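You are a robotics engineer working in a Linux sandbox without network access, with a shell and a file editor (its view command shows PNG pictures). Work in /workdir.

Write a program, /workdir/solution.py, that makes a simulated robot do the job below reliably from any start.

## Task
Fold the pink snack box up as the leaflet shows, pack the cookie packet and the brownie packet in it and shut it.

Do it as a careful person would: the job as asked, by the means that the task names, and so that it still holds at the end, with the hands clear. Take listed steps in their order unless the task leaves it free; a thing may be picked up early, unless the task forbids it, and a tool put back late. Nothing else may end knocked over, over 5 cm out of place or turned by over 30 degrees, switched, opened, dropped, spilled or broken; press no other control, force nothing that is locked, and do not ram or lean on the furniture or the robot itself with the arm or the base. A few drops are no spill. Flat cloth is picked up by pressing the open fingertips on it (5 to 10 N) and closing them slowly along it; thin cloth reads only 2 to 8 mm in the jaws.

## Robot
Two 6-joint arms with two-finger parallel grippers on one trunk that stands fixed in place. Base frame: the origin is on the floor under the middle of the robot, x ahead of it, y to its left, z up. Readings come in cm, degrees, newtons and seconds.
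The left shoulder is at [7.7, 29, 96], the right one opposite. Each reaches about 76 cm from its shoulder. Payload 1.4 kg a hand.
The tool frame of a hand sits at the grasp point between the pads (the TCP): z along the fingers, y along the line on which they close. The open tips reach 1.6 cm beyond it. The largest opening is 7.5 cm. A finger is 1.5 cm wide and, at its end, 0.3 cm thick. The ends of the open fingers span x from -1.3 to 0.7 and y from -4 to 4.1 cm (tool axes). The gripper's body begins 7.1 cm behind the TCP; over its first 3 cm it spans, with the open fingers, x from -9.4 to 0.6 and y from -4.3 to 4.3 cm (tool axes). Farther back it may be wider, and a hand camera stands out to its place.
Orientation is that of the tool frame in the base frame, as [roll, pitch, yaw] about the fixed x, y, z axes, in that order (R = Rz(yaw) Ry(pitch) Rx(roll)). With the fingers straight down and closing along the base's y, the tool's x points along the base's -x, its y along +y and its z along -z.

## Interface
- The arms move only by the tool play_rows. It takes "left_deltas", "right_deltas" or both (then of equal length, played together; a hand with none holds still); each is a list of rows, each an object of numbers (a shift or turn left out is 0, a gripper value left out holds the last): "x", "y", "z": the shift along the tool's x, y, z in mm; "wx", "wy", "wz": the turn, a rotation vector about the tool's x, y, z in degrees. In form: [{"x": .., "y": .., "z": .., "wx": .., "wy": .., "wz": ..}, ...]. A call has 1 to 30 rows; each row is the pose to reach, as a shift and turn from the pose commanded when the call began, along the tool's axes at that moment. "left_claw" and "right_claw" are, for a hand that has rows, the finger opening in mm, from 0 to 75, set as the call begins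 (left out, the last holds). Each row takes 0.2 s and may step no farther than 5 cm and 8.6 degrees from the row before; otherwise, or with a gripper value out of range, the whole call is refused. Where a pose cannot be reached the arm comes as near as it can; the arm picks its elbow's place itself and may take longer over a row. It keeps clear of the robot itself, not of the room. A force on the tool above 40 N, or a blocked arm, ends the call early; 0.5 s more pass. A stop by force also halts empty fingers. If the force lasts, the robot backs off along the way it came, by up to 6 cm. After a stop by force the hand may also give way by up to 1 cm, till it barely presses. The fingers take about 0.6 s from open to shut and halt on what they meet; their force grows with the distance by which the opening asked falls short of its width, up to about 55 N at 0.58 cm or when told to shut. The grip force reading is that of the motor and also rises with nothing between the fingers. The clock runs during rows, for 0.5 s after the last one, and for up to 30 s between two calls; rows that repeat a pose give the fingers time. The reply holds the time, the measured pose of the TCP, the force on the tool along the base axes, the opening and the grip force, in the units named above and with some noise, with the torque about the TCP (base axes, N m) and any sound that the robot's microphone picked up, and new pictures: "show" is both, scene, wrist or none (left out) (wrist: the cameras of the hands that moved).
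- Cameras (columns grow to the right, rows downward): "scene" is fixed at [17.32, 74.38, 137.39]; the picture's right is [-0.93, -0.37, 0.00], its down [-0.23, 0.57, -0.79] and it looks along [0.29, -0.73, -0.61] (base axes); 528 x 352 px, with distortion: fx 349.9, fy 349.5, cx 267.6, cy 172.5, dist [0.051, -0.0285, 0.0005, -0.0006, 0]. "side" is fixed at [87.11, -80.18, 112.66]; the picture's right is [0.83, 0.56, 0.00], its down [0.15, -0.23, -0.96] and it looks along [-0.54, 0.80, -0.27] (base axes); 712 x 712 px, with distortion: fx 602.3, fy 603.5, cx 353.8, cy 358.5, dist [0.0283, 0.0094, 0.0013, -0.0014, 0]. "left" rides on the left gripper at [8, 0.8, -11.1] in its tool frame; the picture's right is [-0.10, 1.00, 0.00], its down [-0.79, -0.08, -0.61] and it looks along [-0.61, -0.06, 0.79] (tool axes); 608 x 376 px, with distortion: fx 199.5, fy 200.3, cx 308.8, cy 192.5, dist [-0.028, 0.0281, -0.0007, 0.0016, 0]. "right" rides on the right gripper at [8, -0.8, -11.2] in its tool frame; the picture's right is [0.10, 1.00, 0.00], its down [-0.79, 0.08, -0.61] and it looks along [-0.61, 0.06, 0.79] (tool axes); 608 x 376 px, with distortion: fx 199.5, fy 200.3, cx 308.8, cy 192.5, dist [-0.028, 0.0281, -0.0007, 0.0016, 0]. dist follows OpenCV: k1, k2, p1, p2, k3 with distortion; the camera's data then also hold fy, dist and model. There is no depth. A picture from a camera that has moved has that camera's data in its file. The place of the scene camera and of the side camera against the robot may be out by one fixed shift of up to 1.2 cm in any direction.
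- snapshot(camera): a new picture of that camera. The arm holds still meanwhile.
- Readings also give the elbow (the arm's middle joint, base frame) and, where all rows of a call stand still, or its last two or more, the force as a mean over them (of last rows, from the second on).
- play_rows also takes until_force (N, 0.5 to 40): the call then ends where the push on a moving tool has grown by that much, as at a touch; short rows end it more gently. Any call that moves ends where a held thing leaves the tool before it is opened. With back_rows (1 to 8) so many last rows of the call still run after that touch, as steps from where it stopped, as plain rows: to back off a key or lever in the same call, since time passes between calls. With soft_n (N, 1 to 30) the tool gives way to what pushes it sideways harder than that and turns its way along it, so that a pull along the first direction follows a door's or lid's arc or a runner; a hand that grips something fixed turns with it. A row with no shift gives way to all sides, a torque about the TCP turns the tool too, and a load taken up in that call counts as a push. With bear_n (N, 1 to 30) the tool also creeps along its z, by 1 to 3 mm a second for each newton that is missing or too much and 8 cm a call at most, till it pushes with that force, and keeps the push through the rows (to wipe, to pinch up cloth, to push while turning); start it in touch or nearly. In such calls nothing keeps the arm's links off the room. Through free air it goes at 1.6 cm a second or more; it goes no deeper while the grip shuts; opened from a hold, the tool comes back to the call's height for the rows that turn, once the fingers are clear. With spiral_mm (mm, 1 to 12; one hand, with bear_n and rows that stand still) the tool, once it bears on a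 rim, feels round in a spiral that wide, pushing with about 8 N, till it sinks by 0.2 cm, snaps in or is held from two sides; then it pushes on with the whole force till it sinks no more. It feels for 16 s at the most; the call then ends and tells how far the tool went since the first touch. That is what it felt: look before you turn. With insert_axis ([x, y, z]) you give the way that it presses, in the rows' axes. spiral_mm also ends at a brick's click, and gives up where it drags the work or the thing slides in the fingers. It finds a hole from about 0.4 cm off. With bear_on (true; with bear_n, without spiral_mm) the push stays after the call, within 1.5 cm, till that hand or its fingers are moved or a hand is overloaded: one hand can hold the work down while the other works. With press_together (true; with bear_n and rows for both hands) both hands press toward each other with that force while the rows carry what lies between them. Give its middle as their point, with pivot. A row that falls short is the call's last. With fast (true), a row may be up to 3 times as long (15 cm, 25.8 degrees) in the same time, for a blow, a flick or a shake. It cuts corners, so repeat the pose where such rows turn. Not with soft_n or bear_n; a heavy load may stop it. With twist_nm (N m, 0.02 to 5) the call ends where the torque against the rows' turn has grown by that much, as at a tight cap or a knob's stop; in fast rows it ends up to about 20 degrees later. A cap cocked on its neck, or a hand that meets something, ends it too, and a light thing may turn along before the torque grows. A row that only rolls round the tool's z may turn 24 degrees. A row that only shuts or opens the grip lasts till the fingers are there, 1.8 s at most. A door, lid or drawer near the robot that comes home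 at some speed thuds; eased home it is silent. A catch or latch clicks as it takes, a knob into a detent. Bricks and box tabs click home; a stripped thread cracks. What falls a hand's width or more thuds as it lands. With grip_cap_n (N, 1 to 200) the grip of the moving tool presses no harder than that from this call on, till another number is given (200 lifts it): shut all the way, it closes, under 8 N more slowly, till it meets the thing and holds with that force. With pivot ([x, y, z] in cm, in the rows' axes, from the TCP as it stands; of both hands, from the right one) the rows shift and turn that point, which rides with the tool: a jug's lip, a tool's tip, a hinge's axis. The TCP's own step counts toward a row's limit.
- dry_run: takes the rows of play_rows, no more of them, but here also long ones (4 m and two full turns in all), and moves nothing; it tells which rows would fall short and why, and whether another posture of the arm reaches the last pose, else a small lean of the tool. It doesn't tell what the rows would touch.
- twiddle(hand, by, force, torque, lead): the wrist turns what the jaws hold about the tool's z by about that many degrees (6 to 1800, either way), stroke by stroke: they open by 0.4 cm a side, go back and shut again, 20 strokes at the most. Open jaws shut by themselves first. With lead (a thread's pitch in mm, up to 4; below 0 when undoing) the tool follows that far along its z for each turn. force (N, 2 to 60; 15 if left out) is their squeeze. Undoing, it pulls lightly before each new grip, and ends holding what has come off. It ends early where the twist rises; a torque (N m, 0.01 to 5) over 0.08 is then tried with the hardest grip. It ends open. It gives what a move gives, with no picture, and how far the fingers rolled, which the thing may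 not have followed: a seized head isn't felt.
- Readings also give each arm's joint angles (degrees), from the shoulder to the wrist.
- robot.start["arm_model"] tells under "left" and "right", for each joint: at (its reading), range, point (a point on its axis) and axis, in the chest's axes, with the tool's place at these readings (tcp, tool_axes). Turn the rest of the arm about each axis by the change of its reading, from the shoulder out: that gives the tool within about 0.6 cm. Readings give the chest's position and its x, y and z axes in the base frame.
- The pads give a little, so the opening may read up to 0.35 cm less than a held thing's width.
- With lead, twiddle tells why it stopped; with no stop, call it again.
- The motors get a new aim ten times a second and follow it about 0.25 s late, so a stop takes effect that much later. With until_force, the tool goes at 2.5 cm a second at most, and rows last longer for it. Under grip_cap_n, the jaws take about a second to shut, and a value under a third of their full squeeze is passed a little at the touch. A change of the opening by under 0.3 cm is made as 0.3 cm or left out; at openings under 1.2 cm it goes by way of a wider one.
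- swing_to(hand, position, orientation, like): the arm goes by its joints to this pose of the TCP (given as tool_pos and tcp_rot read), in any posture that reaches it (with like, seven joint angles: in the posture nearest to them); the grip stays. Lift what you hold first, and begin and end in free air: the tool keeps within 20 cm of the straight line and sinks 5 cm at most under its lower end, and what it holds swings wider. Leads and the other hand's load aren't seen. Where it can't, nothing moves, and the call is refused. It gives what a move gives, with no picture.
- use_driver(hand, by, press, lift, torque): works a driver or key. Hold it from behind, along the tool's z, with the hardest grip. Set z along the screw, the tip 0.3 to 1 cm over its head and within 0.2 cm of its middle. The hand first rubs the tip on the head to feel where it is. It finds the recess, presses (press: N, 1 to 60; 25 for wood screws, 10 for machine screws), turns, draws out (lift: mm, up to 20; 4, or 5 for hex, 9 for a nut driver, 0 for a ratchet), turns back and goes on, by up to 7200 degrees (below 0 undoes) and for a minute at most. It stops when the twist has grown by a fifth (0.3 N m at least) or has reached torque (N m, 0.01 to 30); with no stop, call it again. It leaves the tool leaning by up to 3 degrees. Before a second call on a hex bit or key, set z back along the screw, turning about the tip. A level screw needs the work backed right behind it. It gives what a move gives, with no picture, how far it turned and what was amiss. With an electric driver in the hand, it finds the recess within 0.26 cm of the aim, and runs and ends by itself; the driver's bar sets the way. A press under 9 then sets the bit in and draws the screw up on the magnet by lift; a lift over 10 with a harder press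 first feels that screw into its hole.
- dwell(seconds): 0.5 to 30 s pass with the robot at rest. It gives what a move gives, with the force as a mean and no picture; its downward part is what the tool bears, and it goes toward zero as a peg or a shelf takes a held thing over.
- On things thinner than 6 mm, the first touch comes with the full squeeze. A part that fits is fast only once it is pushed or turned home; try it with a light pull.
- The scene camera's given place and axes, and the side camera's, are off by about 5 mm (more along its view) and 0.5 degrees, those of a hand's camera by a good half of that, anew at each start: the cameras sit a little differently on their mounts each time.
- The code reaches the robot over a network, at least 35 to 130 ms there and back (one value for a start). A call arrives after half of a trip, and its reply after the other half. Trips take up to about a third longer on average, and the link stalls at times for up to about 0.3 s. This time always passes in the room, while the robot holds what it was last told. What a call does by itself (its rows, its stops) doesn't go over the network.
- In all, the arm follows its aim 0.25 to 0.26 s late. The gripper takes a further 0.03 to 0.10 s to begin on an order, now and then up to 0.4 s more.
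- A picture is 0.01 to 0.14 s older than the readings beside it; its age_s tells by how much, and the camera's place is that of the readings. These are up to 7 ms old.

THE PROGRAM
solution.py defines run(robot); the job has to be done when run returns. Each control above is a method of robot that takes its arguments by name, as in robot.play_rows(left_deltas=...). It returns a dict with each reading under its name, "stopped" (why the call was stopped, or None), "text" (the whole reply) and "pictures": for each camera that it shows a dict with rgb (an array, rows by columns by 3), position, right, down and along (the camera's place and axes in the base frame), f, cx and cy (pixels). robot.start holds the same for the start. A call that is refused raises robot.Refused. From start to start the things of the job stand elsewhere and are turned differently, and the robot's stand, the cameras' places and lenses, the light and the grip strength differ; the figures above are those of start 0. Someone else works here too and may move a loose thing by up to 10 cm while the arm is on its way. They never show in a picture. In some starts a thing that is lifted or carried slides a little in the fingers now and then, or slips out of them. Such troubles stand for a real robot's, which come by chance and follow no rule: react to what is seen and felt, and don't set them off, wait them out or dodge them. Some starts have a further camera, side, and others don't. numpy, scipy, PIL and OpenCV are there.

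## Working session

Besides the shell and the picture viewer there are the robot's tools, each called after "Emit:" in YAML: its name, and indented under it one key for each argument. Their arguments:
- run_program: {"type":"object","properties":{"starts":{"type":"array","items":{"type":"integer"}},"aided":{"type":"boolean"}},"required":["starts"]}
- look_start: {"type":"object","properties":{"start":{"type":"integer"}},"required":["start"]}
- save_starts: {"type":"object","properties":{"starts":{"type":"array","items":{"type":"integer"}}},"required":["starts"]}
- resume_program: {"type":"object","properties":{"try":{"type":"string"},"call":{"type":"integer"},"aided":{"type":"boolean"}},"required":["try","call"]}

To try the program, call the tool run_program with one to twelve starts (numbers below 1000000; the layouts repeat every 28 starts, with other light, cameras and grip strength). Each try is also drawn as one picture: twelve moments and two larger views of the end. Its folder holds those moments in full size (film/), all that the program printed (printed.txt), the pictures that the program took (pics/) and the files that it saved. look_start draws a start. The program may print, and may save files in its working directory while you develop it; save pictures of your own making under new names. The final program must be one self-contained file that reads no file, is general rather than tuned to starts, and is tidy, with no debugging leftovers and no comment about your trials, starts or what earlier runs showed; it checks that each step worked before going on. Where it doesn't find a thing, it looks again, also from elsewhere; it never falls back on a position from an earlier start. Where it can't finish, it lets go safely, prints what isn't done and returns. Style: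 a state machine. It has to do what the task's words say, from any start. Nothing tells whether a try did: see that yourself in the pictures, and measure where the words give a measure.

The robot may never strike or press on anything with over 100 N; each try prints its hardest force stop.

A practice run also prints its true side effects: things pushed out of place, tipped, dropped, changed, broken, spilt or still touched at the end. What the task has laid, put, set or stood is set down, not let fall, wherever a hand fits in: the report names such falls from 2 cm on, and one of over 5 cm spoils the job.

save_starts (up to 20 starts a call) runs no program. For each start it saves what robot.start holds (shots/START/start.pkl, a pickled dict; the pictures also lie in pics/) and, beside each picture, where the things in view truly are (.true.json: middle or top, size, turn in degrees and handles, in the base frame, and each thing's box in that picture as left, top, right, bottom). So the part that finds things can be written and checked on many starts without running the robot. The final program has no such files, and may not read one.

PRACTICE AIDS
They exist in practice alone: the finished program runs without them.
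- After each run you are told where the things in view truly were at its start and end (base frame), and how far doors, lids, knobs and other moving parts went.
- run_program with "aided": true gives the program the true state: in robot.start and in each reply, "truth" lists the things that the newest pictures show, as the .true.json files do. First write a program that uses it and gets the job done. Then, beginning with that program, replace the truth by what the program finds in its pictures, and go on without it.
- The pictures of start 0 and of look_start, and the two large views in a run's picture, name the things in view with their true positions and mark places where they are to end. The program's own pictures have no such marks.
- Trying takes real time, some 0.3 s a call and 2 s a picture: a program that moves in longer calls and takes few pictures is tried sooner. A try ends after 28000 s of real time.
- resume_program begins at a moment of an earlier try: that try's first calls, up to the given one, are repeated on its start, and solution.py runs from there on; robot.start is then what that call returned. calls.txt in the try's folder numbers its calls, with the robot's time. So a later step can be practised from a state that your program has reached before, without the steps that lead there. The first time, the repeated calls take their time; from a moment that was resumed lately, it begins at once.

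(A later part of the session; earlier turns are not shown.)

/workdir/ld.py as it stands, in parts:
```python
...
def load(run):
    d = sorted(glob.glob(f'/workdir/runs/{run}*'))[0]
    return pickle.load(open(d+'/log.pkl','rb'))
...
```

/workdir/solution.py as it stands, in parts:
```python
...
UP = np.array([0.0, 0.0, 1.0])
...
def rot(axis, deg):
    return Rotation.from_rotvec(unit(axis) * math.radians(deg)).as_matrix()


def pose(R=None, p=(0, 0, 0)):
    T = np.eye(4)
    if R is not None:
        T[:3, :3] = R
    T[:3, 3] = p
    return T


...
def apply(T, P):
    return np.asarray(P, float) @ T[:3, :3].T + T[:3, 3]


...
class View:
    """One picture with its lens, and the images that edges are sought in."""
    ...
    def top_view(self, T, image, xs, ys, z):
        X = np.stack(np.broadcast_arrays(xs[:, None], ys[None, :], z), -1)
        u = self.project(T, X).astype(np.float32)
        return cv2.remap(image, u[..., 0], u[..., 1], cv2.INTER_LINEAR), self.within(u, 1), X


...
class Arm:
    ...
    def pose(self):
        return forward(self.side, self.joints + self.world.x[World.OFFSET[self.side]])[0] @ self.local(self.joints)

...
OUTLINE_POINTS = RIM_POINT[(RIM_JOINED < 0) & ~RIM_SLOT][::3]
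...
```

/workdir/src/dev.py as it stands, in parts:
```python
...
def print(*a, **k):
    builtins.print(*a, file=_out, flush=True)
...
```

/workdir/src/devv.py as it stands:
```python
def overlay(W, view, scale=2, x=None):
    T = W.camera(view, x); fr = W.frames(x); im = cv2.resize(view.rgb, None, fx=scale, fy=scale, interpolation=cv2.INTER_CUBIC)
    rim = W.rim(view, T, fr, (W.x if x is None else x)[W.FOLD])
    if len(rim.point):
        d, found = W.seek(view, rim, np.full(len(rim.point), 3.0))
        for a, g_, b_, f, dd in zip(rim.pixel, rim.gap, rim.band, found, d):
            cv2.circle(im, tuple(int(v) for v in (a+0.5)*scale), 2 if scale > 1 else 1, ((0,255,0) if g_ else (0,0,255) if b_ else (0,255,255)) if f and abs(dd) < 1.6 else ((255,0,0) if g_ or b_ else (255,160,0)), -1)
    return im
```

```bash
cd /workdir
cat src/see.py; python3 - <<'E'
import json
t=json.load(open('/workdir/shots/25/pics/000_scene.true.json'))
print(t.keys()); 
for x in t['things']: 
    if 'packet' in x['name'] or x['name'].endswith('box') or 'inside' in x['name']: print(x)
E
```

```text
# ---------------------------------------------------------------- seeing
class View:
    """One picture with its lens, and the images that edges are sought in."""

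    def __init__(self, name, picture):
        self.name, self.rgb = name, np.ascontiguousarray(picture['rgb'][..., :3])
        self.f = np.array([picture['f'], picture.get('fy', picture['f'])])
        self.c = np.array([picture['cx'], picture['cy']])
        self.dist = np.array(picture.get('dist', np.zeros(5)), float)
        axes = np.column_stack([picture['right'], picture['down'], picture['along']])
        self.given = pose(Rotation.from_matrix(axes).as_matrix(), picture['position'])
        self.size = np.array(self.rgb.shape[1::-1])
        im = cv2.GaussianBlur(self.rgb.astype(np.float32), (0, 0), 0.7)
        self.red = im[..., 0] - im[..., 1]
        self.light = np.log(im[..., 0] + im[..., 1] + im[..., 2] + 15)
        self.pink = pink_mask(im).astype(np.float32)
        self.nudge = np.zeros(6)
        self.joints = None
        self.balls = np.zeros((0, 4))

    def project(self, T, X):
        P = (X - T[:3, 3]) @ T[:3, :3]
        z = np.maximum(P[..., 2], 0.2)
        x, y = P[..., 0] / z, P[..., 1] / z
        k1, k2, p1, p2, k3 = self.dist
        r = np.minimum(x * x + y * y, 4.0)
        s = 1 + r * (k1 + r * (k2 + r * k3))
        u = np.stack([x * s + 2 * p1 * x * y + p2 * (r + 2 * x * x), y * s + p1 * (r + 2 * y * y) + 2 * p2 * x * y], -1)
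        return np.where(P[..., 2:] > 0.2, u * self.f + self.c, -1e4)

    def slopes(self, T, X):
        """How the pixels move with the points: n x 2 x 3."""
        u = self.project(T, X)
        return np.stack([(self.project(T, X + 0.01 * e) - u) * 100 for e in np.eye(3)], -1)

    def rays(self, T, pixels):
        K = np.array([[self.f[0], 0, self.c[0]], [0, self.f[1], self.c[1]], [0, 0, 1]])
        x = cv2.undistortPoints(np.asarray(pixels, float).reshape(-1, 1, 2), K, self.dist).reshape(-1, 2)
        return np.c_[x, np.ones(len(x))] @ T[:3, :3].T

    def within(self, u, margin=3):
        return ((u > margin) & (u < self.size - 1 - margin)).all(-1)

    def fingertip(self, near):
        """The pixel of a dark fingertip that stands out clearly against the card near this one, or None."""
        corner = np.round(near).astype(int) - (14, 14)
        patch = self.rgb[corner[1]:corner[1] + 30, corner[0]:corner[0] + 29, 0].astype(np.float32)
        dark, bright = np.percentile(patch, (3, 80))
        mask = cv2.resize(patch, None, fx=4, fy=4, interpolation=cv2.INTER_CUBIC) < (dark + bright) / 2
        labels = cv2.connectedComponents(mask.astype(np.uint8))[1]
        label = np.bincount(labels[-12, 36:80], minlength=2)[1:].argmax() + 1
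        ys, xs = np.nonzero(labels == label)
        if bright < 2 * dark or len(ys) < 300 or not 12 < ys.min() < 90:
            return None
        top, wedge = ys < ys.min() + 8, ys < ys.min() + 20
        tip = corner + (np.array([xs[top].mean(), ys.min()]) + 0.5) / 4 - 0.5
        around = sample(self.pink, (tip + np.array([(-5, 0), (-3, -3), (0, -4), (3, -3), (5, 0)]))[None])
        return tip if np.ptp(xs[top]) < 28 and np.ptp(xs[wedge]) < 44 and around.min() > 0.5 else None

    def top_view(self, T, image, xs, ys, z):
        X = np.stack(np.broadcast_arrays(xs[:, None], ys[None, :], z), -1)
        u = self.project(T, X).astype(np.float32)
        return cv2.remap(image, u[..., 0], u[..., 1], cv2.INTER_LINEAR), self.within(u, 1), X


def hidden(balls, eye, X):
    """Which points lie behind these balls."""
    d, c = X - eye, balls[:, :3] - eye
    length = np.linalg.norm(d, axis=1, keepdims=True)
    along = (d / length) @ c.T
    across = (c * c).sum(1) - along ** 2
    reach = balls[:, 3] * 1.15 + 0.25
    return ((along > 3.0) & (along < length + 0.5 * reach) & (across < reach ** 2)).any(1)


def sample(image, u):
    u = np.clip(u, -5, 5000).astype(np.float32)
    return cv2.remap(image, u[..., 0], u[..., 1], cv2.INTER_LINEAR, borderMode=cv2.BORDER_REPLICATE)


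def pink_mask(im):
    r, g, b = im[..., 0] + 1, im[..., 1] + 1, im[..., 2] + 1
    return (r > 70) & (g < 0.88 * r) & (g > 0.42 * r) & (b > 0.85 * g) & (b < 1.03 * r)


def shifted(T, x):
    return T @ pose(from_turn(x[:3]), x[3:6])


# Points on the panels' rims as a view shows them. gap: the table lies behind; band: width of the cut edge in pixels.
Rim = collections.namedtuple('Rim', 'point panel pixel normal gap band weight')


class World:
    """What is known of the box and of the cameras' and joints' errors, as one Gaussian estimate."""
    OFFSET = {'left': slice(0, 6), 'right': slice(6, 12)}
    MOUNT = {'left': slice(12, 18), 'right': slice(18, 24), 'scene': slice(24, 30), 'side': slice(30, 36)}
    TABLE, PLACE, TIP, FOLD = 36, slice(37, 40), slice(40, 43), slice(43, 43 + len(HINGES))
    SIZE = 43 + len(HINGES)
    NUDGE = np.array([0.3, 0.3, 0.3, 0.15, 0.15, 0.15])

    def __init__(self, start):
        self.x = np.zeros(self.SIZE)
        self.x[self.TABLE] = 76.0
        spread = ([1.5, 1.5, 2, 3, 3, 3] * 2 + [0.4, 0.4, 0.4, 0.25, 0.25, 0.25] * 2 + [0.5, 0.5, 0.5, 0.8, 0.8, 1.0] * 2
                  + [0.5, 50, 50, 90, 0.01, 0.01, 0.01] + [0.01] * len(HINGES))
        self.P = np.diag(np.square(spread))
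        self.lens = {s: inv(read_pose(start, s)) @ View(s, start['pictures'][s]).given for s in BASE}

    def box(self, x=None):
        x = self.x if x is None else x
        (px, py, yaw), (a, b, lift) = x[self.PLACE], x[self.TIP]
        return pose(rot(UP, yaw) @ from_turn([a, b, 0]), [px, py, x[self.TABLE] + lift])

    def frames(self, x=None):
        x = self.x if x is None else x
        return panel_frames(self.box(x), x[self.FOLD])

    def index(self, name):
        return self.FOLD.start + HINGES.index(name)

    def angle(self, name):
        return float(self.x[self.index(name)])

    def doubt(self, name):
        return math.sqrt(self.P[self.index(name), self.index(name)])

    def forget(self, i, value, spread):
        self.x[i] = value
        self.P[i, :] = self.P[:, i] = 0
        self.P[i, i] = spread ** 2

    def expect(self, spread=10.0, **angles):
        for name, value in angles.items():
            self.forget(self.index(name), value, spread)

    def suppose(self, x, toward=None):
        """Take this state of the box, which may also lie some way toward another."""
        self.x[self.PLACE.start:] = x[self.PLACE.start:]
        if toward is not None:
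            self.P = self.P + np.outer(toward - x, toward - x)

    def level(self):
        """The box stands flat on the table."""
        for i in range(self.TIP.start, self.TIP.stop):
            self.forget(i, 0, 0.01)

    def loosen(self, shift=0.5, turn=2.0, tip=0.0):
        i = np.arange(self.PLACE.start, self.TIP.stop)
        self.P[i, i] += np.square([shift, shift, turn, tip, tip, tip / 6])

    def camera(self, view, x=None, nudge=None):
        x = self.x if x is None else x
        T = view.given
        if view.name in BASE:
            T = forward(view.name, view.joints + x[self.OFFSET[view.name]])[0] @ self.lens[view.name]
        return shifted(shifted(T, x[self.MOUNT[view.name]]), view.nudge if nudge is None else nudge)

    def rim(self, view, T, frames, angles):
        """The rim points that this view should show."""
        eye, F = T[:3, 3], frames[RIM_PANEL]
        X = np.einsum('nij,nj->ni', F[:, :3, :3], RIM_POINT) + F[:, :3, 3]
        N, Z = np.einsum('nij,nj->ni', F[:, :3, :3], RIM_NORMAL), F[:, :3, 2]
        along, depth = np.cross(Z, N), np.linalg.norm(X - eye, axis=1, keepdims=True)
        sight = (X - eye) / depth
        facing = (Z * sight).sum(1)
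        out = np.cross(along, sight) * np.sign(facing)[:, None]
        spread = np.linalg.norm(out, axis=1, keepdims=True)
        out /= np.maximum(spread, 1e-6)
        crease = RIM_JOINED >= 0
        behind = (np.einsum('nij,nj->ni', frames[RIM_JOINED][:, :3, :3], RIM_NORMAL) * out).sum(1) < 0
        outline = np.where(crease, behind & (np.abs(angles[RIM_JOINED - 1]) > 25), True)
        to_face = np.where(crease[:, None], out, -Z * np.sign(facing)[:, None]) * CARD / 2
        pixel = depth / view.f[0] * np.maximum(sight @ T[:3, 2], 0.3)[:, None] ** 1.5
        band = np.maximum(-2 * (to_face * out).sum(1), 0) / pixel[:, 0]
        keep = view.within(view.project(T, X)) & (spread[:, 0] > 0.3) & outline & ((np.abs(facing) > 0.08) | (band > 1.2))
        i = np.nonzero(keep)[0]
        i = i[~hidden(view.balls, eye, X[i])]
        face, step = X[i] + to_face[i], out[i] * pixel[i]
        near = 1 - 0.45 / np.maximum(np.abs(facing[i]), 0.3) / depth[i, 0]
        free = first_hit(frames, eye, face - 0.5 * step)[1] > near
        backed = first_hit(frames, eye, face - 2.5 * step)[0] >= 0
        beyond, far = first_hit(frames, eye, face + (2.5 + band[i, None]) * step)
        gap = (beyond < 0) | (RIM_SLOT[i] & (beyond == 0))
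        free &= backed & (gap | ((far - 1) * depth[i, 0] > 0.7))
        i, gap = i[free], gap[free]
        band = np.where(gap | (band[i] < 1.2), 0, band[i])
        X = X[i] + to_face[i] * (band == 0)[:, None]
        u = view.project(T, X)
        t = view.project(T, X + 0.05 * along[i]) - u
        length = np.linalg.norm(t, axis=1)
        n = np.c_[t[:, 1], -t[:, 0]] / length[:, None]
        n *= np.sign(((view.project(T, X + 0.05 * out[i]) - u) * n).sum(1))[:, None]
        sure = gap | (band > 0)
        return Rim(X, RIM_PANEL[i], u, n, gap, band, np.minimum(1.0, length * 9 / 5) * np.where(sure, 1.0, 0.4))

    @staticmethod
    def seek(view, rim, reach):
        """Along each normal, the offset of the likeliest edge within its reach, and whether there is one."""
        most = int(np.ceil(reach.max())) + 3
        s = np.arange(-most, most + 0.1, 0.5)
        n = rim.normal[:, None]
        Q = rim.pixel[:, None] + n * s[None, :, None]
        t, aside = n[..., ::-1] * (-1.3, 1.3), n * (rim.band[:, None, None] / 2 + 1.2)
        smooth = lambda im, Q: (sample(im, Q) + sample(im, Q + t) + sample(im, Q - t)) / 3
        red, light = smooth(view.red, Q), smooth(view.light, Q)
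        pink = sample(view.pink, Q) * view.within(Q, 1)
        s, middle = s[5:-5], Q[:, 5:-5]
        level = np.maximum(red[:, :-10], 25)
        cut = (red[:, 3:-7] - red[:, 7:-3]) / level * (red[:, 10:] < 0.6 * level) * view.within(Q[:, 10:], 1)
        shade = np.abs(light[:, 3:-7] - light[:, 7:-3]) * pink[:, 10:]
        strength = np.where(rim.gap[:, None], cut / 0.22, shade / 0.035) * pink[:, :-10]
        sides = np.minimum(smooth(view.red, middle - aside), smooth(view.red, middle + aside))
        strength = np.where(rim.band[:, None] > 0, (sides - red[:, 5:-5]) / np.maximum(sides, 20) / 0.18, strength)
        score = np.minimum(strength, 2.0 + 0.1 * strength) * np.exp(-0.7 * (s / reach[:, None]) ** 2)
        peak = np.zeros_like(strength, bool)
        peak[:, 1:-1] = (strength[:, 1:-1] >= strength[:, :-2]) & (strength[:, 1:-1] > strength[:, 2:])
        score *= peak & (np.abs(s) <= reach[:, None]) & (strength > 1)
        k = np.clip(score.argmax(1), 1, len(s) - 2)
        i = np.arange(len(k))
        a, b, c = strength[i, k - 1], strength[i, k], strength[i, k + 1]
        return s[k] + 0.5 * np.clip(0.5 * (a - c) / np.minimum(a - 2 * b + c, -1e-6), -0.5, 0.5), score[i, k] > 0

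    def jacobian(self, view, x, nudge, X, panel, frames):
        """How points on the panels move, as the camera sees it, with the estimate and the view's own nudge."""
        J = np.zeros((len(X), 3, self.SIZE + 6))
        T, B = self.camera(view, x, nudge), frames[0]
        own = list(range(self.SIZE)[self.MOUNT[view.name]]) + list(range(self.SIZE, self.SIZE + 6))
        if view.name in BASE:
            own += list(range(self.SIZE)[self.OFFSET[view.name]])
        for j in own:
            y = np.r_[x, nudge]
            y[j] += 0.01
            J[:, :, j] = (apply(T @ inv(self.camera(view, y[:-6], y[-6:])), X) - X) * 100
        for j in range(self.TABLE, self.FOLD.start):
            y = x.copy()
            y[j] += 0.01
            J[:, :, j] = (apply(self.box(y) @ inv(B), X) - X) * 100
        for k in range(1, len(NAMES)):
            moved = CARRIES[k, panel]
            axis, pivot = frames[k][:3, :3] @ AXIS[k], apply(frames[k], PIVOT[k])
            J[moved, :, self.FOLD.start + k - 1] = np.cross(axis, X[moved] - pivot) * math.pi / 180
        return J

    def fit(self, views, rounds=9, guess=None):
        """Bring the estimate to the edges in these views. Gives it, its covariance and how well it agrees."""
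        m = self.SIZE
        mean = np.r_[self.x, np.zeros(6 * len(views))]
        P = np.zeros((len(mean),) * 2)
        P[:m, :m] = self.P
        P[m:, m:] = np.diag(np.concatenate([(self.NUDGE * (1 if v.name in BASE else 0.05)) ** 2 for v in views]))
        prior, y, C = np.linalg.inv(P), mean.copy(), P
        if guess is not None:
            y[:m] = guess
        for turn in range(rounds):
            H, g = prior.copy(), prior @ (mean - y)
            frames = self.frames(y[:m])
            seen, agreed = np.zeros(len(NAMES)), np.zeros(len(NAMES))
            for k, view in enumerate(views):
                cols = np.r_[:m, m + 6 * k:m + 6 * k + 6]
                T = self.camera(view, y[:m], y[cols[-6:]])
                rim = self.rim(view, T, frames, y[self.FOLD])
                if len(rim.point) < 3:
                    continue
                J = self.jacobian(view, y[:m], y[cols[-6:]], rim.point, rim.panel, frames)
                J = np.einsum('ni,nij,njk->nk', rim.normal, view.slopes(T, rim.point), J)
                spread = np.sqrt(np.maximum(((J @ P[np.ix_(cols, cols)]) * J).sum(1), 0))
                reach = np.clip(2.5 * np.minimum(spread, 14) * 0.62 ** turn, 2.5, 35)
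                d, found = self.seek(view, rim, reach)
                w = found * rim.weight / np.maximum(1.0, reach / 3) ** 2 / (1 + (d / np.maximum(0.9, reach / 2.5)) ** 2)
                H[np.ix_(cols, cols)] += J.T @ (J * w[:, None])
                g[cols] += J.T @ (w * d)
                np.add.at(seen, rim.panel, rim.weight)
                np.add.at(agreed, rim.panel, rim.weight * found * (np.abs(d) < 1.6))
            C = np.linalg.inv(H)
            y = y + C @ g
        return {'x': y[:m], 'P': (C[:m, :m] + C[:m, :m].T) / 2, 'nudges': y[m:].reshape(-1, 6), 'seen': seen,
                'agreed': agreed, 'share': agreed.sum() / max(seen.sum(), 1.0)}

    def agreement(self, views, nudges, x):
        """How many more of the rim points show where this estimate has them than don't."""
        frames, score = self.frames(x), 0.0
        for view, nudge in zip(views, nudges):
            rim = self.rim(view, self.camera(view, x, nudge), frames, x[self.FOLD])
            if len(rim.point):
                d, found = self.seek(view, rim, np.full(len(rim.point), 4.0))
                score += (rim.weight * (1.5 * found * np.exp(-(d / 3) ** 2) - 0.5)).sum()
        return score

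    def search(self, views):
        """A fit, for which each fold that is in doubt is also tried at angles far from the expected one."""
        fit = self.fit(views)
        for name in [n for n in HINGES if self.doubt(n) > 3.5]:
            i, x, scores = self.index(name), fit['x'].copy(), {}
            for x[i] in np.arange(max(self.x[i] - 6 * self.doubt(name), -4), self.x[i] + 6 * self.doubt(name), 3.0):
                scores[x[i]] = self.agreement(views, fit['nudges'], x)
            best = max(scores, key=scores.get)
            if abs(best - fit['x'][i]) > 3 and scores[best] > self.agreement(views, fit['nudges'], fit['x']) + 2:
                self.forget(i, best, 3.5)
                fit = self.fit(views)
        fit['score'] = self.agreement(views, fit['nudges'], fit['x'])
        return fit

    def accept(self, fit, views):
        self.x, self.P = fit['x'], fit['P']
        for view, nudge in zip(views, fit['nudges']):
            view.nudge = nudge

    def fit_tips(self, view, opening):
        """Correct a hand camera's mount by where its own fingertips show against the card."""
        side, count = view.name, 0
        cols = np.arange(self.SIZE)[self.MOUNT[side]]
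        for sign in ((-1, 1) if opening > 1 else (0,)):
            X = np.array([[0.72, sign * (opening / 2 + 0.14), 1.6]])
            at = lambda m: view.project(shifted(self.lens[side], m), X)[0]
            u = at(self.x[cols])
            found = view.fingertip(u)
            if found is None:
                continue
            J = np.zeros((2, self.SIZE))
            J[:, cols] = np.array([(at(self.x[cols] + 0.01 * e) - u) * 100 for e in np.eye(6)]).T
            weight = np.linalg.inv(J @ self.P @ J.T + np.eye(2) * 0.5 ** 2)
            if (found - u) @ weight @ (found - u) > 12:
                continue
            K = self.P @ J.T @ weight
            self.x = self.x + K @ (found - u)
            self.P = self.P - K @ J @ self.P
            count += 1
        return count
dict_keys(['time_s', 'things'])
{'name': 'pink snack box', 'centre': [45.2, 7.1, 76.1], 'size': [17.6, 12.3, 0.3], 'yaw': -106.0, 'tilt': 0, 'foot_top_z': [76.0, 76.3], 'box': [236, 199, 318, 258]}
{'name': 'cookie packet', 'centre': [60.1, -20.4, 77.6], 'size': [5.2, 10.0, 2.1], 'yaw': -130.0, 'tilt': 0, 'foot_top_z': [76.6, 78.7], 'box': [258, 142, 285, 161]}
{'name': 'pink snack box inside', 'top': [45.6, 7.0, 76.3], 'size': [13.2, 9.6], 'yaw': -106.0}
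{'name': 'brownie packet', 'centre': [54.5, -27.2, 77.6], 'size': [5.2, 10.0, 2.1], 'yaw': -130.0, 'tilt': 0, 'foot_top_z': [76.6, 78.7], 'box': [284, 136, 305, 155]}
```

```bash
cd /workdir && python3 - <<'E'
import json,sys,pickle
sys.argv=['x','25']
from solution import *
for s in range(28):
    t={x['name']:x for x in json.load(open(f'shots/{s}/pics/000_scene.true.json'))['things']}
    b=t['pink snack box']; B=pose(rot(UP,b['yaw']),b['centre']); xs=apply(B,OUTLINE_POINTS)[:,0]
    st=pickle.load(open(f'shots/{s}/start.pkl','rb')); v=View('scene',st['pictures']['scene'])
    X=np.arange(12,50,0.25); Y=np.arange(-35,25,0.5)
    im,ok,_=v.top_view(v.given,v.rgb,X,Y,76.0); im=im.astype(float)
    blue=((im[...,2]>1.25*im[...,0])&ok).mean(1)
    edge=X[np.argmax(blue>0.15)]
    c,w=t.get('cookie packet'),t.get('brownie packet')
    print(s,b['centre'][:2],b['yaw'],'minx %.0f maxx %.0f'%(xs.min(),xs.max()),'edge',edge, 'pk',c and (c['centre'][:2],c['yaw']),w and (w['centre'][:2],w['yaw']), list(st['pictures']).count('side'))
E
```

```text
0 [38.4, 19.1] -75.0 minx 25 maxx 67 edge 25.75 pk ([48.2, -19.8], 12.0) ([56.8, -17.9], 12.0) 1
1 [52.3, 18.4] 7.0 minx 32 maxx 73 edge 29.75 pk ([49.4, -10.4], 112.0) ([46.2, -2.2], 112.0) 1
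2 [44.7, 10.7] -98.0 minx 32 maxx 73 edge 31.75 pk ([51.8, -16.6], -33.0) ([59.1, -21.4], -33.0) 1
3 [39.9, 12.2] -77.0 minx 27 maxx 68 edge 26.25 pk ([43.6, -22.0], 174.0) ([34.8, -21.1], 174.0) 1
4 [45.9, 23.7] -92.0 minx 34 maxx 74 edge 31.25 pk ([59.7, -16.3], 149.0) ([52.1, -11.8], 149.0) 1
5 [54.2, 29.5] 158.0 minx 34 maxx 75 edge 31.0 pk ([50.5, -5.0], -96.0) ([49.5, -13.7], -96.0) 1
6 [39.7, 29.4] -90.0 minx 28 maxx 68 edge 26.25 pk ([41.9, -5.6], -39.0) ([48.7, -11.2], -39.0) 1
7 [40.5, 17.9] -77.0 minx 27 maxx 69 edge 26.25 pk ([48.5, -18.0], 72.0) ([51.2, -9.6], 72.0) 1
8 [48.5, 16.5] -88.0 minx 37 maxx 77 edge 36.0 pk ([46.7, -12.0], -6.0) ([55.5, -13.0], -6.0) 1
9 [46.0, 13.7] 51.0 minx 21 maxx 62 edge 25.5 pk ([55.0, -12.1], 179.0) ([46.2, -11.9], 179.0) 1
10 [42.9, 21.1] -13.0 minx 22 maxx 63 edge 20.75 pk ([33.3, -7.1], 27.0) ([41.2, -3.0], 27.0) 1
11 [35.8, 27.4] -76.0 minx 22 maxx 64 edge 24.5 pk ([32.6, -7.6], -19.0) ([40.9, -10.4], -19.0) 1
12 [38.5, 26.9] -112.0 minx 24 maxx 66 edge 26.0 pk ([36.8, -6.4], -17.0) ([45.2, -9.0], -17.0) 1
13 [48.6, 23.2] -91.0 minx 37 maxx 77 edge 37.25 pk ([44.6, -12.4], 10.0) ([53.2, -10.9], 10.0) 1
14 [44.6, 22.1] -100.0 minx 32 maxx 73 edge 33.0 pk ([45.5, -12.0], -24.0) ([53.5, -15.6], -24.0) 1
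15 [40.6, 13.0] -116.0 minx 26 maxx 68 edge 24.75 pk ([44.5, -20.7], 40.0) ([51.3, -15.1], 40.0) 1
16 [41.1, 29.8] -121.0 minx 26 maxx 68 edge 26.0 pk ([48.7, -6.4], 80.0) ([50.1, 2.3], 80.0) 1
17 [40.1, 16.3] -98.0 minx 28 maxx 69 edge 26.5 pk ([44.8, -19.6], 144.0) ([37.7, -14.4], 144.0) 1
18 [40.6, 29.6] -74.0 minx 27 maxx 69 edge 25.75 pk ([42.7, -6.7], -154.0) ([34.8, -10.5], -154.0) 1
19 [44.9, 19.0] -65.0 minx 30 maxx 73 edge 12.0 pk ([59.3, -5.5], -164.0) ([50.9, -8.0], -164.0) 1
20 [41.9, 23.5] -87.0 minx 30 maxx 70 edge 24.5 pk ([41.1, -12.8], 103.0) ([39.1, -4.2], 103.0) 1
21 [37.5, 7.9] -97.0 minx 25 maxx 66 edge 22.5 pk ([48.5, -13.7], -103.0) ([46.4, -22.2], -103.0) 1
22 [32.9, 28.9] -86.0 minx 21 maxx 61 edge 23.5 pk ([38.5, -7.6], -38.0) ([45.4, -13.0], -38.0) 1
23 [44.3, 14.2] -121.0 minx 29 maxx 71 edge 32.5 pk ([52.0, -15.0], -108.0) ([49.3, -23.4], -108.0) 1
24 [40.9, 20.8] -99.0 minx 28 maxx 69 edge 25.75 pk ([47.9, -12.9], -119.0) ([43.6, -20.5], -119.0) 1
25 [45.2, 7.1] -106.0 minx 31 maxx 74 edge 32.0 pk ([60.1, -20.4], -130.0) ([54.5, -27.2], -130.0) 1
26 [46.4, 28.1] -104.0 minx 33 maxx 75 edge 31.25 pk ([41.0, -8.9], 25.0) ([49.0, -5.1], 25.0) 1
27 [51.6, 2.1] 29.0 minx 31 maxx 71 edge 29.5 pk ([52.8, -20.5], -50.0) ([58.4, -27.3], -50.0) 1
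```

```bash
cd /workdir; ls; wc -l src/*.py; cat mk.sh
```

```text
__pycache__
an1.py
an2.py
an3.py
an4.py
bench.py
cal.pkl
cal0.py
cal1.py
e1.py
e2.py
e3.py
e4.py
e5.py
e6.py
e7.py
e8.py
fake.py
fing.pkl
fing.py
fing2.py
geo.py
last.sh
ld.py
mk.sh
mont.py
ortho.npy
ov.py
pics
polys.py
runs
shots
solution.py
src
start0
t1.py
t2.py
t3.py
t7.py
top.py
v
vr.py
vt.py
   349 src/arm.py
   122 src/dev.py
    25 src/dev0.py
     8 src/devv.py
   867 src/job.py
   134 src/kin.py
   163 src/model.py
    67 src/rig0.py
   331 src/see.py
  2066 total
#!/bin/bash
# mk.sh [STOP_AT [RESUME_AS]] ; extra experiment file in $X
cat src/kin.py src/model.py src/see.py src/arm.py src/job.py src/devv.py src/dev.py $X > solution.py
[ -n "$1" ] && echo "STOP_AT = '$1'" >> solution.py
[ -n "$2" ] && echo "RESUME_AS = '$2'" >> solution.py
python3 -m py_compile solution.py
```

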